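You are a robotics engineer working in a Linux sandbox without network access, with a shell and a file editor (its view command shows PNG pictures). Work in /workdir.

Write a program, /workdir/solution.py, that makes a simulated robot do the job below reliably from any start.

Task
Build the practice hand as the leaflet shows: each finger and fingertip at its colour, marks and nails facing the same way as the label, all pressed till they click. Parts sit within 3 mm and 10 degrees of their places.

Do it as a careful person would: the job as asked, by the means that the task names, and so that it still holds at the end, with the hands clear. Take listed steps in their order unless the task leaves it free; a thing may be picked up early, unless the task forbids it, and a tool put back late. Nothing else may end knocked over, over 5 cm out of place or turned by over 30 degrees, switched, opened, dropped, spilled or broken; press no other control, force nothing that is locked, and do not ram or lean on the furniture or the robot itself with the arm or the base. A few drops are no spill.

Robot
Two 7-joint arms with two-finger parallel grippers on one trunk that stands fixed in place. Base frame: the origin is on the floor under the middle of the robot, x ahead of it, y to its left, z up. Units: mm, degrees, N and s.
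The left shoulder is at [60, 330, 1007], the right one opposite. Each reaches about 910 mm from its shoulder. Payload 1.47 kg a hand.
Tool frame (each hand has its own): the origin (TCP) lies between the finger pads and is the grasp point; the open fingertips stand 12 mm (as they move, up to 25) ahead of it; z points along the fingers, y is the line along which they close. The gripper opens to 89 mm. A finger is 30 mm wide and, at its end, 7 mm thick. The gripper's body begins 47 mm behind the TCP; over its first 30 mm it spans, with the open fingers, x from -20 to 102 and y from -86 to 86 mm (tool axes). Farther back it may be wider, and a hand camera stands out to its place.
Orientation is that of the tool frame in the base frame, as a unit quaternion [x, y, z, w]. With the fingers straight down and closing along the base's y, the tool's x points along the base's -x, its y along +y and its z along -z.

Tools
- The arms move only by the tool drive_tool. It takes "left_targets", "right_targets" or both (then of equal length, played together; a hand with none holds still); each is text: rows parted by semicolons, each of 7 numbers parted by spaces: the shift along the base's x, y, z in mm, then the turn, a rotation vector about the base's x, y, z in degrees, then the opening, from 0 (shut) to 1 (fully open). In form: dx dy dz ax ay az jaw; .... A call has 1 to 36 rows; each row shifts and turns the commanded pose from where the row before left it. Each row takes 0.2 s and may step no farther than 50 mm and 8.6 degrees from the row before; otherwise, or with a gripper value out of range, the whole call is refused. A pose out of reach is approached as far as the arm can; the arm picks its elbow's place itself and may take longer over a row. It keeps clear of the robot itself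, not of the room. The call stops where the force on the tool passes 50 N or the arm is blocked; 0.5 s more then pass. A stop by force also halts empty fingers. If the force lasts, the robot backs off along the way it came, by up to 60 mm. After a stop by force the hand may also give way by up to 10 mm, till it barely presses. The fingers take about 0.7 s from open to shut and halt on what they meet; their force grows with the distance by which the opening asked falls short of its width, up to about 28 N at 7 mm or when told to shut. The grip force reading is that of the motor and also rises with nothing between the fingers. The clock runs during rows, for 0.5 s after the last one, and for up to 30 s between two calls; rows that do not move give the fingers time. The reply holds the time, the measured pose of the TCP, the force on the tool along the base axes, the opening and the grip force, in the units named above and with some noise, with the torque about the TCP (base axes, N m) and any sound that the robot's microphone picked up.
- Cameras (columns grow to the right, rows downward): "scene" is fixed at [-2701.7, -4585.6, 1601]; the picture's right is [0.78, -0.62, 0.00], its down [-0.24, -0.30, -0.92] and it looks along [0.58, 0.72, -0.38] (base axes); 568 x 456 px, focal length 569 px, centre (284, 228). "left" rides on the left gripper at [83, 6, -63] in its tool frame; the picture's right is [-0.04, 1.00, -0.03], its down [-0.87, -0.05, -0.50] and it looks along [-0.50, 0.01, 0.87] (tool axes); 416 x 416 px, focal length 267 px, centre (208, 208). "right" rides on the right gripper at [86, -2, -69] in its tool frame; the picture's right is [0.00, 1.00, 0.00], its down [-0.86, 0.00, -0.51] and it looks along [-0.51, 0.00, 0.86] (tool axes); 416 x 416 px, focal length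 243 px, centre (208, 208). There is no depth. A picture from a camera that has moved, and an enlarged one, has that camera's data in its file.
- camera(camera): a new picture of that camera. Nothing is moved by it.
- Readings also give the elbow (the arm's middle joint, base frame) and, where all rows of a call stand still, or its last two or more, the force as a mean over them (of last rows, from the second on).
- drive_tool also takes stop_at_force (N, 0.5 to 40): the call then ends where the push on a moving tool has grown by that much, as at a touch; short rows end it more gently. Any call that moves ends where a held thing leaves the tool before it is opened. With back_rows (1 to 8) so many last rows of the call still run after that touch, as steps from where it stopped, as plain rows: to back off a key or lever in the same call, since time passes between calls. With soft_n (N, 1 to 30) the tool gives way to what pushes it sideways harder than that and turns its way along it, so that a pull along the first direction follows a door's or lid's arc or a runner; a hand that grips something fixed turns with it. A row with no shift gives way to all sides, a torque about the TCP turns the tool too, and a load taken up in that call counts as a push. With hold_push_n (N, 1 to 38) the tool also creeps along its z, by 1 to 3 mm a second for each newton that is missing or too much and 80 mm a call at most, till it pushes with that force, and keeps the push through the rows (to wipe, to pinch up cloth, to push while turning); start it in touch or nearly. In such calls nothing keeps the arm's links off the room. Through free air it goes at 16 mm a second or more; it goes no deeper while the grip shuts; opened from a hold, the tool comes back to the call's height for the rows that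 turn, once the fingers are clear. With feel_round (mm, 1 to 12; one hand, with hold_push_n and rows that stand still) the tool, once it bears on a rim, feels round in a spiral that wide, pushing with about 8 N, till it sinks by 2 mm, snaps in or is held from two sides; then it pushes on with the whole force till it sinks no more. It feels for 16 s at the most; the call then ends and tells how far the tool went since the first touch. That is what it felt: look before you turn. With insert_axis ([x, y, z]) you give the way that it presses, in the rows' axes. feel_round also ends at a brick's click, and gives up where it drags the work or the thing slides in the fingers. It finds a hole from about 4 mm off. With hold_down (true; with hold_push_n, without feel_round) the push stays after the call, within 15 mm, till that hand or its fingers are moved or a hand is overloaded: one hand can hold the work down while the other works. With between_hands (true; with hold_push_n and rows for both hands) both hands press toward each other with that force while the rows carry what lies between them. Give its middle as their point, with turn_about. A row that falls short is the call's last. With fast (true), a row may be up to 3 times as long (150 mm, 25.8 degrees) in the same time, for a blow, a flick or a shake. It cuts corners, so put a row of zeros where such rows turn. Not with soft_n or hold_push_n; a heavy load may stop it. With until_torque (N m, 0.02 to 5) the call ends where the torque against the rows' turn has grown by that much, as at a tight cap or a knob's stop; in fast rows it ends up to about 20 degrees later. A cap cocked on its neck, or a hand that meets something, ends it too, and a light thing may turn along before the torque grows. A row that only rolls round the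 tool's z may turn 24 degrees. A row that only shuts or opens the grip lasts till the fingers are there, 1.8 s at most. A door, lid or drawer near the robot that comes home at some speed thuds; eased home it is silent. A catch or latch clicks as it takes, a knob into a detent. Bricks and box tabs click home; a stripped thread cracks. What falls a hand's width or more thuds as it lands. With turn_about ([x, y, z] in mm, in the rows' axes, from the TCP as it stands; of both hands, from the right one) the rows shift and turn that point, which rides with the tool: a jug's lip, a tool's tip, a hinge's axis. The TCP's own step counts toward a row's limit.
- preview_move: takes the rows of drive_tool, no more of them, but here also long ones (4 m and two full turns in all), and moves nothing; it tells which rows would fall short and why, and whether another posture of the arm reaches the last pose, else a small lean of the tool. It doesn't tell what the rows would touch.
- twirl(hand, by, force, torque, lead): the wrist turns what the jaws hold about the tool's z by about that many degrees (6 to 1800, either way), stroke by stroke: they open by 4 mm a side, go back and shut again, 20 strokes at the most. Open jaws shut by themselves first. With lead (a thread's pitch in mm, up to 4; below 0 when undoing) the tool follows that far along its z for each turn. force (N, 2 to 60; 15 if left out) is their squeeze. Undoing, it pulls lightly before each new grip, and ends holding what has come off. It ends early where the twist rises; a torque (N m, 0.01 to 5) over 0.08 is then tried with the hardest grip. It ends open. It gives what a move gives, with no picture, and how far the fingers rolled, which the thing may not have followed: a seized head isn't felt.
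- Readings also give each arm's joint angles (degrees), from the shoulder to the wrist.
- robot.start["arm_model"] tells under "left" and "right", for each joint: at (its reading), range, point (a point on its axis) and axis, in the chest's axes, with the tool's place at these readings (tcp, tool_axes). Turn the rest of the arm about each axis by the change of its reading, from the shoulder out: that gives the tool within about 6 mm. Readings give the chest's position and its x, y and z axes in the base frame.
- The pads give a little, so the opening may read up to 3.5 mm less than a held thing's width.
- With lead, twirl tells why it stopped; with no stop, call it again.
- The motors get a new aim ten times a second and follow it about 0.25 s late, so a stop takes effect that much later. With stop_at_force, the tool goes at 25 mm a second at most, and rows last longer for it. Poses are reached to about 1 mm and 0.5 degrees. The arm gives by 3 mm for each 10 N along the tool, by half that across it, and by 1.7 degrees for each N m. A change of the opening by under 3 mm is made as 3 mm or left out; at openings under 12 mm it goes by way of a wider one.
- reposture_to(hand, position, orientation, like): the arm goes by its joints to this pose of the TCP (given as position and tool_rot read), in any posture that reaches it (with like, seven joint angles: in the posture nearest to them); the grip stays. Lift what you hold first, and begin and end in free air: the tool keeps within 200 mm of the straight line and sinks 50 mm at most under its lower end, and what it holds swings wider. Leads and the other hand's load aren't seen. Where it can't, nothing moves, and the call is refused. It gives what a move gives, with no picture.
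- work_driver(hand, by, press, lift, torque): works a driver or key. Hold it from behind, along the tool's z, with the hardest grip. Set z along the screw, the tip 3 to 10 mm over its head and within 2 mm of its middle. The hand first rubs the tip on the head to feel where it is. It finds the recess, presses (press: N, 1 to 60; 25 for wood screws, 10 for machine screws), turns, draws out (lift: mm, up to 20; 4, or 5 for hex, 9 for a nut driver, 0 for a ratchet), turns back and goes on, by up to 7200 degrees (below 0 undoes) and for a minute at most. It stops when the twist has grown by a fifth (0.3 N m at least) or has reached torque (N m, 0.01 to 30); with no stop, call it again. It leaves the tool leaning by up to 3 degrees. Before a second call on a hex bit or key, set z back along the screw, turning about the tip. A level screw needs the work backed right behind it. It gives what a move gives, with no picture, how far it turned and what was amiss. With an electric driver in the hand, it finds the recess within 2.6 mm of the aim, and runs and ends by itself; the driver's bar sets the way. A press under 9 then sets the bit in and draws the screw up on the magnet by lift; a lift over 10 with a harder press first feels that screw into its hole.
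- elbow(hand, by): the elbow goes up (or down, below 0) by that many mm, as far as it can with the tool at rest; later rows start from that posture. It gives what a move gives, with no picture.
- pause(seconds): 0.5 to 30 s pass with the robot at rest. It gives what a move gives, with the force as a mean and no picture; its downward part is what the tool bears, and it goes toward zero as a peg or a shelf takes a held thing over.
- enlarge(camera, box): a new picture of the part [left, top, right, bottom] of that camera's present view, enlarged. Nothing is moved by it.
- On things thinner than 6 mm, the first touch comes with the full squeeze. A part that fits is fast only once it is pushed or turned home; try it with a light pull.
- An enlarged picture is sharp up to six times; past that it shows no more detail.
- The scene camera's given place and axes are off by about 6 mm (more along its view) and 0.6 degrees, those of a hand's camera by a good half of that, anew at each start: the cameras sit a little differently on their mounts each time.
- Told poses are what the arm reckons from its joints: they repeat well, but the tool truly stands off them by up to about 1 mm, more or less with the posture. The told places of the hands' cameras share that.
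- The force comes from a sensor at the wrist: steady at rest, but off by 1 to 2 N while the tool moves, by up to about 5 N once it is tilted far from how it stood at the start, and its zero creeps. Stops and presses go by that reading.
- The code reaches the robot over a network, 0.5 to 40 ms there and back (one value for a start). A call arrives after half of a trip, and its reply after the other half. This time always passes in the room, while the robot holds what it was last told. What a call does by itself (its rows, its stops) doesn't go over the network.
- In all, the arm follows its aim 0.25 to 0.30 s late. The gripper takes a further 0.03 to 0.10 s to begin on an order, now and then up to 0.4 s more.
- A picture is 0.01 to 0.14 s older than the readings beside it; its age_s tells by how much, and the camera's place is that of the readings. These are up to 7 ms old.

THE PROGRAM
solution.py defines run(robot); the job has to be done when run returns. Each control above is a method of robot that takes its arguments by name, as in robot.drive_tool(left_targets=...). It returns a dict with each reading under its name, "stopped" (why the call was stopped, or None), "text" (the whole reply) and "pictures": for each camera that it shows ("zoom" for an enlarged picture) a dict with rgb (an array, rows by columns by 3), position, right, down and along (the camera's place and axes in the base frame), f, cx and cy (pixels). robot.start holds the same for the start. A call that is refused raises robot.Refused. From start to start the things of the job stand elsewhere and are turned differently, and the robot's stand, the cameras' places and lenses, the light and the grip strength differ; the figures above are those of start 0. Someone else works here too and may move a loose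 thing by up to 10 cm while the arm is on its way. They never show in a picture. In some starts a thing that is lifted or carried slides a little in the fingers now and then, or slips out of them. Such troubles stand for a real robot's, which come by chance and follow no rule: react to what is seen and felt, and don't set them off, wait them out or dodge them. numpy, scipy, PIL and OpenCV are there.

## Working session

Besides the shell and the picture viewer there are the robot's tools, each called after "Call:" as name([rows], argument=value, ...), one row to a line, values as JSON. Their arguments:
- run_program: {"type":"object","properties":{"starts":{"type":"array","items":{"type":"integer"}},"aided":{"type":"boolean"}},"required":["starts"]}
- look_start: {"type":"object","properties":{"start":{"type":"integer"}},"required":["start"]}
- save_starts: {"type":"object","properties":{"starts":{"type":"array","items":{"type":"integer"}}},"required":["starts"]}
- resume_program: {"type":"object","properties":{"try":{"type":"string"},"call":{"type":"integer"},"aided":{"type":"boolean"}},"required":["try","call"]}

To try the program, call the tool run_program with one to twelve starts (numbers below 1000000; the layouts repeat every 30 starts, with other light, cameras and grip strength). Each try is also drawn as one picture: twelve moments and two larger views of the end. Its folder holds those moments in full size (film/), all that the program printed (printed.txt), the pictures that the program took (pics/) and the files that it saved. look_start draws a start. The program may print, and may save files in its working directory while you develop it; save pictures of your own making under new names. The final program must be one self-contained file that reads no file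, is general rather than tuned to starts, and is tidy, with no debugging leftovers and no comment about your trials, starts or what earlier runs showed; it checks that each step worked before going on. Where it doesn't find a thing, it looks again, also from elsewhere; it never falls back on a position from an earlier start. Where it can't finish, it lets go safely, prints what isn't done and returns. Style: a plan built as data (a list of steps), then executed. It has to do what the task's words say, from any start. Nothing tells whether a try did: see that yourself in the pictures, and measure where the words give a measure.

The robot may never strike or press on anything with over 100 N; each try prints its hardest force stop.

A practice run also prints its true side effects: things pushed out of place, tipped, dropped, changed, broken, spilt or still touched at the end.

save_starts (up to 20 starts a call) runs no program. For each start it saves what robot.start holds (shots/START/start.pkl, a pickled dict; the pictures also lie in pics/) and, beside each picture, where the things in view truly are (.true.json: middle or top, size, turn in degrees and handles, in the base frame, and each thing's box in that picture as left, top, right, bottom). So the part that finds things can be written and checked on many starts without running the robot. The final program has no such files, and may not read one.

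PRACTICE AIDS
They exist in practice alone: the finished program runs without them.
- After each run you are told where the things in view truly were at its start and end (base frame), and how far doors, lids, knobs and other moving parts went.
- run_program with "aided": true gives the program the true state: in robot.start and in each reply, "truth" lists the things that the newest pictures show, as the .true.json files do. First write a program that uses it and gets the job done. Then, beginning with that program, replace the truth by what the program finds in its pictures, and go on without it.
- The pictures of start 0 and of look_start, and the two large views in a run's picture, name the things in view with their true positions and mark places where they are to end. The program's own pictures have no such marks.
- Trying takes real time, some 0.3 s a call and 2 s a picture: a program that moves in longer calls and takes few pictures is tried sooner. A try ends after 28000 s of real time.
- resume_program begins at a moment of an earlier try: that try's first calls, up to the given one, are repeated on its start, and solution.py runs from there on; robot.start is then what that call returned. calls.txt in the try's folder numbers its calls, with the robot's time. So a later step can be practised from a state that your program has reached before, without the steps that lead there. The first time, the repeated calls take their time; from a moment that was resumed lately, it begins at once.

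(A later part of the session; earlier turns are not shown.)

```bash
cd /workdir && ls && wc -l src/*.py && cat src/m_build.py
```

```text
dev
log.txt
pics
runs
shots
solution.py
src
start0
trace.txt
   239 src/a_geom.py
    62 src/b_views.py
    92 src/c_shapes.py
   114 src/c_things.py
    79 src/d_render.py
   137 src/e_fit.py
    89 src/f_calib.py
   143 src/g_find.py
   266 src/h_scene.py
    83 src/i_room.py
   334 src/j_plan.py
   118 src/k_arms.py
   199 src/l_look.py
   435 src/m_build.py
  2390 total


# ---------------------------------------------------------------- taking, inserting and pressing

TRIES = 36


class Builder(Explorer):
    """Carries out the steps of the job."""

    def __init__(self, robot):
        super().__init__(robot)
        self.tried, self.dead_ends = [], 0

    def carry_out(self, step, *arguments):
        """Does a step of the plan, anew after each setback."""
        for _ in range(3):
            try:
                return getattr(self, step)(*arguments)
            except Setback as setback:
                print(f'{in_words([step])}: {setback}')
                self.recover()
        raise Lost('there were too many setbacks')

    def fit_part(self, name):
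        """Brings a part to its place and presses it home, coming back from setbacks."""
        part = self.scene.due = self.scene.things[name]
        self.tried = []
        for _ in range(TRIES):
            try:
                if self.hold:
                    self.deliver(self.scene.held)
                else:
                    self.take(part)
                self.tried.append(self.goal)
            except Setback as setback:
                print(f'{name}: {setback}')
                self.tried.append(self.goal)
                self.recover()
            if part.fitted:
                return
        raise Lost(f'the {name} would not go home')

    def recover(self):
        """Gets the busy hand clear, and finds what has left its grip."""
        if not self.busy:
            return
        side, tool = self.busy, self.arms.tool(self.busy)
        self.arms.shift(side, 20 * UP, 5, stop_at_force=15)
        self.unwind(Room(self.scene.relief()))
        try:
            self.check_hold()
        except Setback:
            part, self.scene.held, self.hold = self.scene.held, None, None
            self.hunt(part, tool[:3, 3])

    def take(self, part):
        """Grips the part and lifts it. One that sits at its place already is pressed, and if that is silent, tried with a pull."""
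        arms, scene = self.arms, self.scene
        if part.pose is None:
            self.hunt(part, part.home[:3, 3])
        if part.kind == 'palm' and not part.upright:
            for thing in part.base, part:
                self.hunt(thing, thing.middle)
        side, grip, room = self.line_up(part)
        T = part.pose @ grip.pose
        arms.set_jaw(side, room.widest(T, grip.width))
        tare = arms.weight(side)
        self.lower_round(side, T, grip, room)
        if not 0.6 * grip.width < arms.set_jaw(side, 0) < grip.width + 6:
            arms.set_jaw(side, room.widest(T, grip.width))
            raise Setback('the grip missed it')
        scene.held, self.hold = part, Hold(side, Grip(invert(part.pose) @ arms.tool(side), arms.opening(side)))
        self.measure(self.look_at_load(), sag=0.6)
        self.hold.slack = 8 if part.lying else 1
        if np.all(np.less(apart(part.pose, part.home), (part.depth / 3, 10))):
            if self.press(arms.clicks) or arms.shift(side, 15 * UP, 4, stop_at_force=14):
                part.fitted = True
                return self.let_go(part.home)
        elif not (self.lever_out(Route(scene, part), tare) if levering_ways(scene, part) else self.comes_free(7, tare)):
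            self.let_go(self.held_pose())
            self.review(part.middle)
            raise Setback('it sticks in the rack')
        arms.shift(side, 30 * UP, 8)
        self.check_hold()

    def comes_free(self, lift, tare):
        """Lifts the held part so far. If something heavy hangs on it, puts it back and tells so."""
        arms, side = self.arms, self.hold.side
        arms.shift(side, lift * UP, 3, still=3, stop_at_force=14)
        if self.scene.held.round and arms.weight(side) > tare + 2.4:
            arms.shift(side, -lift * UP, 2, stop_at_force=8)
            return False
        return True

    def lever_out(self, route, tare):
        """Tips the held finger out of its slot while a push keeps the rack down, and rights it. Tells whether it came out."""
        arms, hold, side = self.arms, self.hold, self.hold.side
        way = route.levering[route.lever_costs(side, hold.grip.pose[None], grace=2).argmin()]

        def tip(way, forces):
            for (A, B), force in zip(pairwise(way), forces):
                arms.slide(side, B @ invert(A) @ arms.tool(side), 1.5, hold_push_n=force, insert_axis=DOWNWARD)
            arms.bear_down(side, 2, soft=2)

        tip(way, np.clip(42 * way[1:, 2, 2], 17, 24))
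        if arms.opening(side) > hold.grip.width + 1.5 or not self.comes_free(4, tare):
            tip(way[::-1], [6] * len(way))
            return False
        way[:, :3, 3] = way[-1, :3, 3] + 8 * UP
        arms.drive(side, [T for A, B in pairwise([arms.tool(side), *way[::-1] @ hold.grip.pose]) for T in glide(side, A, B, 5)])
        self.check_hold()
        hold.slack = 8
        self.measure(self.look_at_load())
        return True

    def line_up(self, part):
        """Hovers over the part till a fresh look bears out the chosen grip."""
        arms, scene, sightings, least = self.arms, self.scene, 0, CONFIRMED
        for _ in range(7):
            route = Route(scene, part, self.tried)
            if not route.exists():
                self.make_way(part)
                raise Setback('there was no room to take it')
            side, grip = route.first_grip({side: arms.tool(side) for side in SIDES})
            T = part.pose @ grip.pose
            top = place(part.pose, part.hull)[:, 2].max() - point(T, 25 * UP)[2]
            hover = within_reach(side, shifted(T, (top + 20 + part.shape.radius / 2) * UP))
            there = side == self.busy and max(apart(arms.tool(side), hover)) < 25
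            if not (there and sightings):
                self.travel(side, hover, route.room.widest(hover, grip.width, 40))
            if sightings > (0 if there else 2):
                arms.slide(side, hover, 5, stop_at_force=6)
                return side, grip, route.room
            sightings += 1
            if not scene.confirm(part, [self.look(side, around(part.middle, part.shape.radius + 22))], least):
                sightings, least = 0, least / 2
                self.review(part.middle)
                self.hunt(part, part.middle)
            elif sightings == 1 and arms.turned_over(side):
                self.unwind(Room(scene.relief()))
        raise Setback('it does not keep still')

    def lower_round(self, side, T, grip, room):
        """Lowers the open pads round a part. Where they are to end just over the ground, they feel for it."""
        arms = self.arms
        gap = room.headroom(T, grip.width, grip.width + 5) + (finger_reach(arms.jaw[side]) - finger_reach(grip.width)) * T[2, 2]
        touch = self.feel_down(side, T, beyond=gap + 2.5 if gap < 4 else 0)
        if touch is not None and touch + gap > 4:
            arms.shift(side, 20 * UP, 5)
            self.review(T[:3, 3])
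            self.goal = T
            raise Setback('the pads met something on their way down')
        arms.slide(side, T if touch is None else shifted(T, (touch + gap) * UP), 2, still=1)

    def feel_down(self, side, T, beyond, slow=6):
        """Lowers the tool to that pose and so far beyond. Tells how high over the pose it touched, if it did."""
        arms, start = self.arms, self.arms.commanded(side)
        heights = np.minimum([30, slow, -beyond], start[2, 3] - T[2, 3])
        stops = [start, *shifted(T, heights[:, None] * UP)]
        way = [P for A, B, step in zip(stops, stops[1:], (5, 5, 1.5)) for P in glide(side, A, B, step)]
        if arms.drive(side, way, stop_at_force=3.5):
            return arms.tool(side)[2, 3] - T[2, 3]

    def held_pose(self):
        return self.arms.tool(self.hold.side) @ invert(self.hold.grip.pose)

    def look_at_load(self, *more):
        side = self.hold.side
        return self.look(side, np.vstack([place(self.arms.tool(side), self.load(side) * 1.2), *more]))

    def measure(self, view, sag=4):
        """Notes how the held part sits in the pads. One view hardly tells a sag from a shift, so the likely sag is given."""
        scene, hold, expected = self.scene, self.hold, view.load[0].pose
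        pivot = point(expected, point(hold.grip.pose, 12 * UP) * UP)
        swung = pose(pivot, turn(np.r_[-130:-20:10, 30:140:10][:, None] * view.tool[:3, 1])) @ shifted(expected, -pivot)
        covers, askew = scene.covers(scene.held, [view]), 8 if scene.held.round else 1.5
        T, score = scene.settle(scene.held, expected, [view], covers, (sag, hold.slack, 1, 8, askew, 4),
                                axes(view.tool[:3, 1], UP), trust=0.025, rivals=swung)
        if score > (0.12 if max(apart(T, expected)) < 12 else 0.25) + min(agreement(scene.held, expected, [view], covers), 0):
            hold.grip, view.load[0].pose = replace(hold.grip, pose=invert(T) @ view.tool), T

    def deliver(self, part):
        """Takes the held part to its next stop."""
        scene, clicks = self.scene, self.arms.clicks
        kind, stop = Route(scene, part, self.tried).next_stop(self.hold.side, self.hold.grip)
        if kind is None:
            return self.lay_aside()
        if kind in ('start', 'spot'):
            return self.set_down(stop)
        base = part.base if kind == 'home' else scene.things[kind]
        seat = invert(base.pose) @ stop
        self.insert(base, seat, force=10 if kind == 'home' else 6)
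        if kind != 'home':
            self.let_go(base.pose @ seat)
            return scene.confirm(part, self.look_around(part.middle, part.shape.radius + 30, 2))
        clicked = self.press(clicks)
        if not clicked and (self.held_pose() - part.home)[2, 3] > 0.4 * part.depth:
            self.back_out()
        self.let_go(part.home)
        part.fitted = clicked
        if not clicked:
            raise Setback('it did not click')

    def set_down(self, stop):
        """Lays the held part down at that pose."""
        side, planned = self.hold.side, self.hold.grip.pose
        self.travel(side, shifted(stop @ planned, 30 * UP))
        self.measure(self.look_at_load())
        if max(apart(planned, self.hold.grip.pose)) > 8:
            raise Setback('it has shifted in the grip')
        for _ in range(2):
            touch = self.feel_down(side, stop @ self.hold.grip.pose, beyond=8, slow=10) or 0
            self.check_hold()
            if touch < 4:
                break
        if touch > 12:
            self.scene.note_litter(stop[:3, 3])
            raise Setback('its place is taken')
        self.let_go(stop)

    def lay_aside(self):
        """Lets the held part down onto a free spot, however it sits in the pads."""
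        scene, side, room = self.scene, self.hold.side, Room(self.scene.relief())
        spots = np.array(free_spots(scene, room, 30) or [np.append(scene.held.middle[:2], scene.table)])
        heights = max(finger_reach(0), self.load(side)[:, 2].max()) * UP
        tools = spun(range(0, 360, 30), spots[:, None] + heights).reshape(-1, 4, 4) @ pose(R=TOOL_DOWN)
        clear = np.min([room.headroom(tools, 0, self.hold.grip.width + 16, 3) + 6, room.arm_headroom(side, tools),
                        posture(side, shifted(tools, 60 * UP)).ease()], 0)
        roll = abs(twist(side, tools) - twist(side, self.arms.tool(side)))
        T = tools[np.argmin(100 * np.maximum(-clear, 0) + np.arange(len(tools)) + roll / 3)]
        self.travel(side, shifted(T, 60 * UP))
        if (self.feel_down(side, T, beyond=25, slow=30) or 0) > 30:
            scene.note_litter(T[:3, 3])
            raise Setback('its place is taken')
        self.let_go(self.held_pose())

    def insert(self, base, seat, force):
        """Puts the held part into a seat on the base, with no more than that force."""
        arms, scene, hold, part = self.arms, self.scene, self.hold, self.scene.held
        side, clicks = hold.side, arms.clicks
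        # Held by its wrist, the palm fills most of the camera's view.
        blind = part.kind == 'palm' and not part.upright

        def tool_at(height, spin=0):
            return shifted(base.pose @ seat @ spun(spin) @ hold.grip.pose, height * UP)

        def look_at_base():
            views, whole = [self.look(side, around(point(base.pose, seat[:3, 3]), 110))], scene.whole(base)
            glimpsed = blind and agreement(whole, whole.pose, views, scene.covers(whole, views)) > FAINT
            return views[0], scene.confirm(whole, views, CONFIRMED - 0.05) or glimpsed

        planned = tool_at(0)
        self.travel(side, tool_at(part.depth + (60 if part.round else 20)))
        afar, seen = look_at_base()
        if blind and (not seen or max(apart(planned, tool_at(0))) > 6):
            self.set_down(part.pose)
            raise Setback(f'the {base.name} is not where it was')
        if not seen and not self.look_for(scene.whole(base), base.middle):
            self.lay_aside()
            self.hunt(scene.whole(base), base.middle)
        if not self.hold or max(apart(planned, tool_at(0))) > 8:
            raise Setback(f'the {base.name} has moved')
        self.travel(side, tool_at(part.depth + 14))
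        near = self.look_at_load(around(point(base.pose, seat[:3, 3]), 30 if part.round else 65))
        self.measure(near)
        if not blind:
            scene.refine(base, [near, afar])
        if max(apart(planned, tool_at(0))) > 10:
            raise Setback('it has shifted in the grip')
        spin = (0, 0, 5, -5)[hold.misses % 4]
        arms.slide(side, tool_at(part.depth + 5, spin), 3, stop_at_force=6)
        self.feel_down(side, tool_at(0, spin), beyond=2, slow=30)
        inside = np.clip(arms.tool(side)[2, 3] - 0.4 * part.depth,
                         tool_at(max(0.45 * part.depth, 6.3))[2, 3], tool_at(part.depth)[2, 3])
        if arms.tool(side)[2, 3] < tool_at(0.55 * part.depth)[2, 3] or self.ease_in(inside, force):
            return
        arms.drive(side, hold_push_n=force, feel_round=4, insert_axis=DOWNWARD)
        sunk = self.ease_in(inside, force)
        look_at_base()
        if arms.clicks == clicks and (not sunk or norm((arms.tool(side) - tool_at(0))[:2, 3]) > 5 + hold.slack / 2):
            self.back_out()

    def back_out(self):
        """Lifts the held part off a seat that it has not gone into, for a new try."""
        self.hold.misses += 1
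        self.arms.shift(self.hold.side, self.scene.held.depth * UP, 3)
        raise Setback('it would not go in')

    def ease_in(self, height, force):
        """Pushes down and gives way sideways. Tells whether the tool gets below that height."""
        self.check_hold()
        self.arms.bear_down(self.hold.side, force, soft=1)
        self.check_hold()
        return self.arms.tool(self.hold.side)[2, 3] < height

    def press(self, clicks):
        """Presses harder and harder till the part clicks, or slides in the pads. Tells whether it has clicked."""
        arms, side = self.arms, self.hold.side
        lowest = (self.scene.held.home @ self.hold.grip.pose)[2, 3] - 4
        for force in (16, 25, 32, 38):
            self.check_hold()
            if arms.clicks == clicks and arms.tool(side)[2, 3] > lowest:
                arms.bear_down(side, force, soft=2)
        return arms.clicks > clicks

    def let_go(self, T):
        """Leaves the held part at that pose, and draws the hand clear of it."""
        arms, scene, part, side = self.arms, self.scene, self.scene.held, self.hold.side
        tool = arms.tool(side)
        arms.set_jaw(side, Room(scene.relief()).widest(tool, self.hold.grip.width))
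        part.pose, scene.held, self.hold = T, None, None
        top = place(T, part.hull)[:, 2].max() - point(tool, 25 * UP)[2]
        arms.shift(side, (top + 15) * UP if part.round else -50 * tool[:3, 2], 10, still=1)

    def push(self, stroke):
        """Pushes a thing along the table, and looks how far it went."""
        arms, scene, side, thing, before = self.arms, self.scene, stroke.side, stroke.thing, stroke.thing.middle
        self.travel(side, shifted(stroke.start, 35 * UP), opening=0)
        touch = self.feel_down(side, stroke.start, beyond=0)
        if touch is None or touch < 3:
            # The arm gives under the load, so a second go makes up for what the first fell short.
            for _ in range(2):
                if arms.slide(side, shifted(stroke.end, (0 if touch is None else touch + 1) * UP), 2.5, stop_at_force=22):
                    break
            scene.put(thing, shifted(thing.pose, stroke.by + (arms.tool(side) - stroke.end)[:3, 3] * [1, 1, 0]))
            arms.shift(side, -18 * unit(stroke.by), 4, stop_at_force=10)
        arms.shift(side, 30 * UP, 5, stop_at_force=10)
        self.hunt(scene.whole(thing), thing.middle)
        thing.pushed_by += thing.middle - before

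    def make_way(self, part):
        """Where no grip takes the part home: looks afresh, then picks up a neighbour or pushes something to a better place."""
        scene = self.scene
        self.review(part.middle)
        self.hunt(part, part.middle)
        route = Route(scene, part)
        if route.exists() or part is not scene.due:
            return
        if np.isinf(route.put[1]).all() and self.draw_stand_near(spare_reach(scene) + 15):
            return
        if neighbour := hindering_neighbour(scene):
            return self.take(neighbour)
        pushes = loosening_pushes(scene, part)
        strokes = sorted(islice(push_strokes(scene, pushes), 30), key=lambda stroke: max(stroke.rise, 10.5))
        if strokes:
            helpful = (stroke for stroke in strokes if opens_route(scene, {stroke.thing: shifted(stroke.thing.pose, stroke.by)}))
            return self.push(next(helpful, strokes[0]))
        self.dead_ends += 1
        if self.dead_ends > 3:
            raise Lost(f'the {part.name} can be neither gripped nor pushed free')

    def shift_stand(self, fault):
        """Pushes the stand as long as that lessens the fault, which is given as a function of shifts. Tells how often it did."""
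        stand = self.scene.things['stand']
        for count in range(5):
            shifts = np.vstack([np.zeros(3), free_shifts(self.scene, stand, 44)])
            faults = fault(shifts)
            pushes = [(stand, shifts[k]) for k in np.argsort(faults + norm(shifts) / 4) if faults[k] < faults[0] - 7]
            if not (stroke := next(push_strokes(self.scene, pushes), None)):
                break
            self.push(stroke)
        return count

    def draw_stand_near(self, least_spare=5):
        """Pushes the stand toward the robot: a little for ease, and further only to have that much reach to spare."""
        scene, stand = self.scene, self.scene.things['stand']

        def fault(shifts):
            spare, too_far = spare_reach(scene, shifts), norm(stand.pushed_by + shifts) - FARTHEST_PUSH
            inland = scene.inland[cells(stand.middle + shifts)] - FOOT_RADIUS
            return np.maximum([15 - spare, 6 * (least_spare - spare), 2 * too_far, 2 * (20 - inland)], 0).sum(0)

        return self.shift_stand(fault)

    def put_stand_back(self):
        stand = self.scene.things['stand']
        if norm(stand.pushed_by) > FARTHEST_PUSH + 7:
            self.shift_stand(lambda shifts: 1.5 * np.maximum(norm(stand.pushed_by + shifts) - FARTHEST_PUSH, 0))

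    def inspect(self):
        """Looks at the finished hand from three sides."""
        scene = self.scene
        hand = scene.whole(scene.things['stand'])
        views = self.look_around(hand.middle, 130, 3, tilt=45)
        scene.confirm(hand, views)
        for part in scene.members(hand)[1:]:
            T, score = scene.settle(part, part.home, views, scene.covers(part, views), trust=0.05)
            distance, angle = apart(T, part.home)
            # A finger's ends hardly show between palm and tip, so its tip tells where it sits.
            if score < FAINT or angle > 60 or distance > 4 and part.kind != 'finger':
                print(f'The {part.name} clicked, but it does not look right in its place.')

    def withdraw(self):
        """Puts down what is still held, and takes the hands clear."""
        for _ in range(3):
            with suppress(Setback, Lost):
                if self.hold:
                    self.lay_aside()
        if self.busy:
            with suppress(Setback, Lost):
                self.travel(self.busy, PARKED[self.busy])


# ---------------------------------------------------------------- the job

ORDER = ('teal', 'yellow', 'red', 'pink', 'purple')
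PLAN = [
    ('survey',),
    ('find_parts',),
    ('draw_stand_near',),
    ('fit_part', 'palm'),
    *(('fit_part', f'{colour} finger') for colour in ORDER),
    *(('fit_part', f'{colour} tip') for colour in ORDER),
    ('put_stand_back',),
    ('inspect',),
]


def in_words(step):
    return ' '.join(step).replace('_', ' ')


def run(robot):
    """Works through the plan. Whatever ends it, the hands let go and get clear."""
    builder = Builder(robot)
    for number, step in enumerate(PLAN):
        try:
            builder.carry_out(*step)
        except Exception as trouble:
            print(f'Stopped: {trouble}. Not done:', ', '.join(map(in_words, PLAN[number:])))
            break
    else:
        print('All steps are done.')
    builder.withdraw()
```

```bash
cd /workdir && grep -n "misses" src/*.py; cat src/j_plan.py
```

```text
src/e_fit.py:129:        rows, misses, sures, grains = map(np.concatenate, zip(*findings))
src/e_fit.py:132:            weighted = rows.T * weights / (1 + ((misses - rows @ step) / np.maximum(reach / tightness, grains))**2)
src/e_fit.py:133:            step = np.linalg.solve(weighted @ rows + np.diag(prior), weighted @ misses - prior * total)
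src/e_fit.py:137:    return T, np.sum(sures / (1 + ((misses - rows @ step) / (grains + 0.2))**2)) / (len(sures) + 20)
src/l_look.py:22:    misses: int = 0
src/m_build.py:271:        spin = (0, 0, 5, -5)[hold.misses % 4]
src/m_build.py:286:        self.hold.misses += 1


# ---------------------------------------------------------------- how to hold a part, and where to change the hold

EYE, SIGHT = (85, 0, -66), np.linspace(0.12, 0.8, 12)[:, None]
FREEING_TILT = 68


@dataclass
class Grip:
    """The tool's pose in a part's frame, the part's width between the pads, and what speaks against this hold."""
    pose: np.ndarray
    width: float
    cost: float = 0


def side_grips(width, span, spins, leans, depths, lows):
    """Holds across a part's axis, which the pads must cover somewhere within the span.

    The tool is spun about that axis and leans from it. Its pads reach so low, and some depth past the axis."""
    spin, lean, depth, low = lattice(spins, leans, depths, lows).T
    R, reach = turn(lean[:, None] * EY) @ TOOL_DOWN, finger_reach(width)
    pad_end = np.column_stack([15 * abs(R[:, 0, 0]) - depth, 0 * depth, low - 15 * R[:, 2, 0]])
    poses = spun(spin) @ pose(pad_end - reach * R[:, :, 2], R)
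    x, _, z = np.moveaxis(place(invert(poses), lattice([0], [0], np.arange(*span))), -1, 0)
    covered = ramp(np.min([15 - abs(x), reach - z, z - reach + 38], 0), -1, 3).sum(1)
    return [Grip(T @ flip, width, 6 / length) for flip in spun([0, 180]) for T, length in zip(poses, covered) if length > 2.5]


def grips_for(part, wedged):
    """Holds for the part when it stands, the usual ones for it as it lies now, and further ones for tight places."""
    up, further = bearing(part.pose[2, :3]), []
    if part.kind == 'palm':
        standing = side_grips(29, (84, 112), (0, 180), (0, 8, 16, 25, 35), [20], [88])
        # The palm is carried best with the camera high up and well away from it.
        holds = product((45, 52, 60, 68, 75, 82, 90, 105, 120, 135), [(0, 3), (0, 11), *product((0, -8, 8, -15, 15), [7])])
        lying = [replace(grip, cost=grip.cost + 30 * np.clip(0.86 - grip.pose[2, 0], 0, 0.2) + abs(spin) / 2)
                 for lean, (spin, depth) in holds
                 for grip in side_grips(56, (0, 26), [90 * np.sign(up) + spin], [lean], [depth], [below_flare(lean, depth)])]
    else:
        length = 17 if part.kind == 'tip' else part.shape.high[2] - 9
        lows = (1.5, 6) if part.kind == 'tip' else (length - 24, length - (18 if wedged else 11))
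        standing = side_grips(17, (0, length), range(0, 360, 15), (0, 10, 20, 32, 44, 56), (15, 7, 23), lows)
        lows = (1.5, length - 8) + ((-1, -3) if part.kind == 'tip' else (length / 2 - 7, length - 18))
        lying = side_grips(17, (0, length), [up], (30, 37, 45, 52, 60), (6.5, 4), lows)
        further = side_grips(17, (0, length), up + np.arange(-18, 19, 9), (30, 37, 45, 52, 60, *range(70, 151, 10)),
                             (6.5, 4), np.arange(-22.5, length - 4, 4))
        whole = (part.shape.high - part.shape.low)[2]
        for lean, depth, aside, sign in product((0, 20, -20, 35, -35), (6, 3), (0, 9, -9), (1, -1)):
            end_to_end = pose((finger_reach(whole) - depth, aside, part.shape.middle[2]), axes(-EX, sign * EY))
            further.append(Grip(spun(up + lean) @ end_to_end, whole, 4 - depth / 5 + abs(aside) / 10))

    def clears_body(grip):
        points = place(invert(grip.pose), part.hull)[:, None]
        return not np.all((points > BODY[:, 0] - 3) & (points < BODY[:, 1] + 3), -1).any()

    return [list(filter(clears_body, group)) for group in ((standing, [], []) if part.upright or wedged else (standing, lying, further))]


def below_flare(lean, depth):
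    """How low the pads must reach on the palm's wrist for their upper edge to stay below its flare."""
    lean = np.radians(lean)
    return 27 - 30 * np.sin(lean) - max(0, (4.5 + depth) / np.tan(lean))


def levering_ways(scene, part):
    """For a finger that is wedged crosswise in the rack: its poses as it is tipped out over its shoulder, either way along the slot."""
    rack = scene.things['rack'].pose
    local = invert(rack) @ part.pose
    if part.kind != 'finger' or norm(local[:3, 3] - RACK_HOLES).min() > 13 or abs(local[1, 0]) < 0.7 or local[2, 2] < 0.42:
        return []
    tilt = np.degrees(np.arctan2(local[0, 2], local[2, 2]))
    tilts = [np.linspace(tilt, end, 7)[:, None] for end in (-FREEING_TILT, FREEING_TILT) if abs(end - tilt) < FREEING_TILT + 12]
    # The pads run ahead of the finger, so that they push it over as well as turn it.
    ways = [pose(20 * np.tanh(a / 40) * EX + 11 * abs(np.sin(np.radians(a))) * UP, turn((a - tilt) * EY) @ local[:3, :3])
            for a in tilts]
    ways = [shifted(way, (local - way[0])[:3, 3] * (1, 1, 0) + RACK_HOLES[0] * UP) for way in ways]
    return [rack @ shifted(way, np.maximum(local - way, 0)[:, :3, 3] * UP) for way in ways]


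def free_spots(scene, room, radius, count=7):
    """Places near the stand that are level within that radius and have the most room around them."""
    grid = zone_grid(1, 0)
    grid[..., 2] = room.relief
    level = (cv2.morphologyEx(room.relief, cv2.MORPH_GRADIENT, disc(1)) < 1) & (scene.inland > 0)
    low = room.relief < scene.table + BOARD_THICKNESS + 1
    level, low = (cv2.distanceTransform(area.astype(np.uint8), cv2.DIST_L2, 3)[::5, ::5] for area in (level & low, low))
    grid, inland = grid[::5, ::5], scene.inland[::5, ::5]
    merit = (np.minimum(low, 70) - norm(grid - scene.things['stand'].middle) / 12 - abs(reach_to(grid) - 560) / 5
             - np.maximum(110 - inland, 0) / 2 - 1000 * ((level < radius) | (inland < 32 + radius)))
    spots = []
    while len(spots) < count and merit.max() > -500:
        spots.append(grid[np.unravel_index(merit.argmax(), merit.shape)])
        merit[norm(grid - spots[-1]) < 70] = -1000
    return spots


class Route:
    """The cheapest ways for a part from where it is to its home, with stops at which the hold is changed.

    A part that is not yet due only goes out of the way. Tool poses cost more for each time that they have been tried."""

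    def __init__(self, scene, part, tried=()):
        self.part, self.tried, self.room = part, tried, Room(scene.relief([part]))
        self.levering, self.rack = levering_ways(scene, part), scene.things['rack'].pose
        ends = ('wedged' if self.levering else 'start', part.pose), ('home', part.home)
        self.kinds, self.stops = map(np.array, zip(*ends, *self.stopovers(scene)))
        self.drop = np.select([self.kinds == 'stand', self.kinds == 'spot', self.kinds == 'wedged'], [10, 3.5, -np.inf])
        standing, lying, further = grips_for(part, self.levering)
        many = 400 if part.kind == 'finger' else 100
        for_start = self.best(further, 0, 120) if lying else self.best(standing, 0, many)
        self.grips = lying + self.best(standing, 1, many) + for_start
        self.put, self.take = self.costs(self.grips)
        places = self.stops[:, :3, 3]
        detour, hurdle = norm(places - places[:2, None]).sum(0), -self.room.above(np.linspace(places[0], places, 30, axis=1), 40)
        toll = 5 + detour / 400 + hurdle / 60 + 12 * (self.kinds == 'palm')
        toll[:2] = 30, 0
        gaps = norm(point(self.stops, part.shape.middle) - scene.due.middle) - part.shape.radius - scene.due.shape.radius
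        aside = np.isin(self.kinds, ('spot', 'rack')) & (gaps > 40)
        self.rest = np.where(self.kinds == 'home' if part is scene.due else aside, 0, 1000.0)
        for _ in range(4):
            self.onward = (self.put + self.rest[:, None, None]).min(0)
            self.rest = np.minimum(self.rest, toll + (self.take + self.onward).min((1, 2), initial=np.inf))

    def stopovers(self, scene):
        """Free spots on the table, and the holes or the peg that keep the part upright, either way round."""
        part, rests = self.part, []
        if not part.upright:
            R = turn(-bearing(part.pose[:3, 2]) * UP) @ part.pose[:3, :3]
            rests.append(axes(EX, R[:, 0]) if part.round else R)
        if part.kind == 'tip':
            rests.append(np.eye(3))
        skin = part.shape.corners[::7, 0]
        for R, spot in product(rests, free_spots(scene, self.room, 42 if part.kind == 'palm' else 18)):
            T = spun(range(0, 360, 30), spot) @ pose(-R @ (0, 0, part.shape.middle[2]), R)
            T = shifted(T, -scene.gap(part, T)[:, None] * UP)
            yield from (('spot', stop) for stop in T[self.room.clearance(T, skin, 9) > -0.5])
        if part.kind == 'palm':
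            yield from (('stand', stop) for stop in part.home @ spun((0, 180)))
        if part.kind == 'finger':
            for name, holes in ('rack', RACK_HOLES), ('palm', sorted(set(SOCKETS.values()) - {part.seat})):
                T = np.array([scene.things[name].pose @ spun(spin, hole) for hole, spin in product(holes, (0, 180))])
                yield from ((name, stop) for stop in T[self.room.above(T[:, None, :3, 3], 11) > -3])

    def best(self, grips, stop, count):
        """So many grips that are cheap at this stop, with the tool turned in as many ways as may be."""
        cost = self.costs(grips, [stop])[1, 0].min(1)
        grips = [grips[k] for k in np.argsort(cost) if cost[k] < np.inf]
        rank = crowding(9.1 * np.reshape([grip.pose[:3, 1:3] for grip in grips], (-1, 6)) + 10.5)
        return [grips[k] for k in np.argsort(np.sort(cost)[:len(rank)] + rank / 2)[:count]]

    def costs(self, grips, stops=slice(None), grace=0):
        """What it costs to put the part down, and to take it up: at each stop, with each grip, by each hand."""
        holds = np.reshape([grip.pose for grip in grips], (-1, 4, 4))
        tools = self.stops[stops, None] @ holds
        widths, own = np.reshape([(grip.width, grip.cost) for grip in grips], (-1, 2)).T
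        lean = np.degrees(np.arccos(-tools[..., 2, 2].clip(-1, 1)))
        cost = np.full((2, *lean.shape, 2), np.inf)
        for width in set(widths):
            stop, grip = np.nonzero((widths == width) & (lean < 64 + 2 * grace) & (abs(tools[..., 2, 1]) < 0.35))
            if not len(stop):
                continue
            T, drop, at_home = tools[stop, grip], self.drop[stops][stop], self.kinds[stops][stop] == 'home'
            tight, roomy = (self.room.headroom(T, width, width + 5 - 2 * grace, more) - 0.5 for more in (0, 3))
            base = own[grip] + (lean[stop, grip] / 50)**2 + at_home * lean[stop, grip] / 5
            base += np.maximum(-tight, 0) / 5 + 1.5 * (roomy < np.minimum(tight, 0) - 1)
            sights = point(T, EYE)[:, None] * SIGHT + self.stops[stops][stop, None, :3, 3] * (1 - SIGHT)
            base += 1.5 * (self.room.above(sights, 4) < -12)
            for before in self.tried:
                base += 2.5 * np.exp(-(norm((T - before)[:, :2, 3]) / 30)**2 - 3 * np.square(T - before)[:, :3, :3].sum((1, 2)))
            base = np.where([tight < -drop - grace * (drop > 0), tight < 0], np.inf, base)
            for k, side in enumerate(SIDES):
                arm, above, higher = (posture(side, shifted(T, height * UP)) for height in (0, 22, 60))
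                ease = np.minimum(arm.ease(grace), above.ease(grace))
                ease[self.room.arm_headroom(side, T) < -3 * grace] = -1
                strain = 2 * np.exp(-abs(ease) / 20) + np.maximum(-higher.spare, 0) / 3 + wrist_tipping(arm.joints)
                strain += 2 * (self.room.arm_headroom(side, T, 20) < 15)
                cost[:, stop, grip, k] = base + np.where(ease < 0, np.inf, strain)
                wedged = grip[(self.kinds[stops][stop] == 'wedged') & (cost[1, stop, grip, k] < np.inf)]
                if len(wedged):
                    cost[1, 0, wedged, k] += 8 * own[wedged] + self.lever_costs(side, holds[wedged]).min(0)
        return cost

    def lever_costs(self, side, holds, grace=0):
        """What speaks against each way of levering with each of these holds.

        Pads that close along the slot bear the most, and the rack stays flat best when the finger tips toward its middle."""
        room, corners, costs = self.room, self.part.shape.corners, []
        for way in self.levering:
            tools, along = way[:, None] @ holds, unit(way[-1, :3, 2] * (1, 1, 0))
            arm, shape = posture(side, tools), tools.shape[:2]
            ease = np.minimum(arm.ease(grace), room.arm_headroom(side, tools.reshape(-1, 4, 4))).reshape(shape).min(0)
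            clear = np.minimum(room.headroom(tools, 17, 20, 1).min(0), room.clearance(way, corners[corners[..., 2] > 15][::9], 3).min())
            outward = max((way[0] - self.rack)[:3, 3] @ along, 0)
            cost = 16 * (1 - abs(tools[0, :, :3, 1] @ along)) + np.maximum(-clear, 0) + outward / 3
            cost += 3 * (2 + tools[..., 2, 2].max(0) + np.exp(-abs(ease) / 20) + wrist_tipping(arm.joints).reshape(shape).any(0))
            costs.append(np.where(np.minimum(clear + 3 + 2 * grace, ease) < 0, np.inf, cost))
        return np.array(costs)

    def exists(self):
        return (self.take[0] + self.onward).min(initial=np.inf) < 1000

    def first_grip(self, tools):
        """The hand and the grip to begin with. Of equals, that is best which a tool is nearest to."""
        totals = self.take[0] + self.onward
        for (g, grip), (k, side) in product(enumerate(self.grips), enumerate(SIDES)):
            distance, angle = apart(tools[side], self.stops[0] @ grip.pose)
            totals[g, k] += min(angle / 20, 1.5) if distance < 150 else 1.5
        g, k = np.unravel_index(totals.argmin(), totals.shape)
        return SIDES[k], self.grips[g]

    def next_stop(self, side, grip):
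        """The kind and the pose of the stop to go to with this hold, which is never quite as it was planned; or no kind."""
        totals = self.costs([grip], grace=2)[0, :, 0, SIDES.index(side)] + self.rest
        return self.kinds[totals.argmin()] if totals.min() < np.inf else None, self.stops[totals.argmin()]


def opens_route(scene, changes):
    """Whether the part that is due could be taken home if these things had these poses, or none."""
    poses = {thing: thing.pose for thing in scene.known()}
    for thing, T in changes.items():
        scene.put(thing, T)
    exists = Route(scene, scene.due).exists()
    for thing, T in poses.items():
        thing.pose = T
    return exists


def hindering_neighbour(scene):
    """A small part that is in the way of the one that is due, and can be taken elsewhere; or None."""
    gaps = {thing: norm(thing.middle - scene.due.middle) - thing.shape.radius - scene.due.shape.radius
            for thing in scene.known([scene.due]) if thing.round and not thing.fitted and thing.base.pose is not None}
    near = sorted((thing for thing in gaps if gaps[thing] < 25), key=gaps.get)
    for count, thing in enumerate(near, 1):
        if opens_route(scene, dict.fromkeys(near[:count])) and Route(scene, thing).exists():
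            return thing


# ---------------------------------------------------------------- how to push a thing along the table

HIGHEST_PUSH, FARTHEST_PUSH = 16, 38


def free_shifts(scene, thing, longest):
    """The level shifts that take the thing neither into one that won't give way nor to the table's edge."""
    shifts = heading(np.arange(0.0, 360, 10))[:, None] * np.arange(4, longest + 1, 4)[:, None]
    points = place(thing.pose, thing.shape.corners[::3, 0])
    room = Room(scene.relief([other for other in scene.known() if other.lying] + scene.members(thing)))
    moved = points + shifts[:, :, None]
    free = room.above(moved, 1) > min(room.above(points, 1), 0) - 3
    low = points[:, 2] < points[:, 2].min() + 42
    free &= scene.inland[cells(moved[:, :, low])].min(-1) > min(scene.inland[cells(points[low])].min(), -10 if thing.flat else 40)
    return shifts[np.minimum.accumulate(free, 1)]


def spare_reach(scene, shifts=np.zeros((1, 3))):
    """How much reach is left over the two fingertips where the tool cannot lean back, for each of these shifts of the stand."""
    tops = [SOCKETS[colour] + (FINGER_LENGTH[colour] + 45) * UP + aside * EX for colour, aside in (('red', -14), ('purple', 8))]
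    tools = pose(place(scene.things['palm'].home, tops) + shifts[:, None], TOOL_DOWN)
    return np.max([posture(side, tools).spare for side in SIDES], 0).reshape(-1, len(tops)).min(1)


def loosening_gains(scene, part, thing, shifts):
    """How much more room and reach each of these shifts of a thing would give for taking the part."""
    if thing.kind == 'stand':
        away, lack = thing.middle - part.middle, np.minimum(spare_reach(scene), 0) - np.minimum(spare_reach(scene, shifts), 0)
        return (not thing.spans(part.middle)) * (norm(away + shifts) - norm(away)) / norm(away) / 2 - lack / 20
    heights, points = scene.relief([thing]) - scene.table, place(thing.pose, thing.hull)
    crowd = blur(np.float32(heights > BOARD_THICKNESS + 3), 14)
    if thing is part or thing.flat:
        crowd += 3 * blur(np.float32(heights > 90), 45) + np.maximum(reach_to(zone_grid(1, 0)) - 640, 0) / 100
    return np.mean(crowd[cells(points)] - crowd[cells(points + shifts[:, None])], 1)


def loosening_pushes(scene, part):
    """A mix of things to push and their shifts, with the more promising ones first."""
    neighbours = [thing for thing in scene.known([part]) if norm(thing.middle - part.middle)
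                  < (250 if thing.kind == 'stand' else thing.lying * (thing.shape.radius + part.shape.radius))]
    pushes = {}
    for thing in neighbours + [scene.things['rack'] if part.upright and part.round else part]:
        shifts = free_shifts(scene, thing, 40)
        shifts = shifts[(norm(shifts) > 14) & (thing.flat * norm(thing.pushed_by + shifts) < FARTHEST_PUSH + 5)]
        gains = loosening_gains(scene, part, thing, shifts) + RANDOM.normal(0, 0.03, len(shifts))
        order = np.argsort(-gains)
        pushes.update(zip(gains[order] - crowding(shifts[order] / 20 + 5) / 10, product([thing], shifts[order])))
    return [pushes[gain] for gain in sorted(pushes, reverse=True)]


@dataclass
class Stroke:
    """A push of a thing by the shut pads of a hand, which go from the start to the end and meet it that high up."""
    thing: Thing
    by: np.ndarray
    side: str
    start: np.ndarray
    end: np.ndarray
    rise: float


def push_stroke(scene, thing, by, crowded, cleared):
    """The lowest stroke that fits the room with and without the thing in it, or None. The bare stand is pushed by its peg."""
    points, way, strokes = place(thing.pose, thing.shape.corners[:, 0]), unit(by), {}
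    centre, offsets = (thing.middle, [0]) if thing.flat else (points.mean(0), (0, -0.6, 0.6) if thing.round else (0, -2, 2))
    if scene.members(thing) == [scene.things['stand']]:
        points = points[points[:, 2] > scene.things['palm'].home[2, 3]]
        points = np.vstack([points, points - 18 * UP])
    along, across, height = (points - centre).dot(axes(UP, way)).T
    for side, yaw, lean, offset in product(SIDES, range(0, 360, 90), (0, 10, 20, 30, 40, -20, -30, -40), offsets):
        # The tool leans toward its shoulder, or away from the stand.
        toward = SHOULDER[side] if lean >= 0 else scene.things['stand'].middle
        R = turn(lean * unit(np.cross(centre - toward, UP))) @ turn((bearing(way) + yaw) * UP) @ TOOL_DOWN
        half_length, half_width = (8, 15) if yaw % 180 else (15, 8)
        slope, beside = R[:, 2] @ way / R[2, 2], abs(across - offset * half_width)
        met = (along - (height - height.min()) * slope)[beside < beside.min() + half_width].min()
        touching = centre + axes(UP, way) @ (met - half_length, offset * half_width, height.min()) - finger_reach(0) * R[:, 2]
        path = pose(touching + way * np.linspace(-16, norm(by), 20)[:, None], R)
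        if crowded.headroom(path[0], 0, 0, 3) < 2 - HIGHEST_PUSH:
            continue
        rise = 2 - min(cleared.headroom(path, 0, 0, 1).min(), crowded.headroom(path[0], 0, 0, 3),
                       crowded.clearance(path[0], hull_points(BODY, 14), 22), 0)
        path = shifted(path, rise * (UP + way * np.linspace(0, max(slope, 0), 20)[:, None]))
        # Pads whose leading edge passes over a flat thing's rim press it down, and then it sticks.
        rise += thing.flat * 2 * half_length * max(R[:, 2] @ way, 0)
        arm = posture(side, shifted(path, 40 * UP))
        if rise < HIGHEST_PUSH and np.min([arm.ease(), crowded.arm_headroom(side, path)]) > 0:
            cost = rise + (abs(lean) + half_length) / 10 + 3 * (abs(offset) + wrist_tipping(arm.joints[0])) + abs(arm.twist[0]) / 200
            strokes[cost] = Stroke(thing, by, side, path[0], path[-1], rise)
    return strokes[min(strokes)] if strokes else None


def push_strokes(scene, pushes):
    """Strokes for those of these pushes that there is room for."""
    room = cache(lambda *but: Room(scene.relief(but)))
    return filter(None, (push_stroke(scene, thing, by, room(), room(*scene.members(thing))) for thing, by in pushes))
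```

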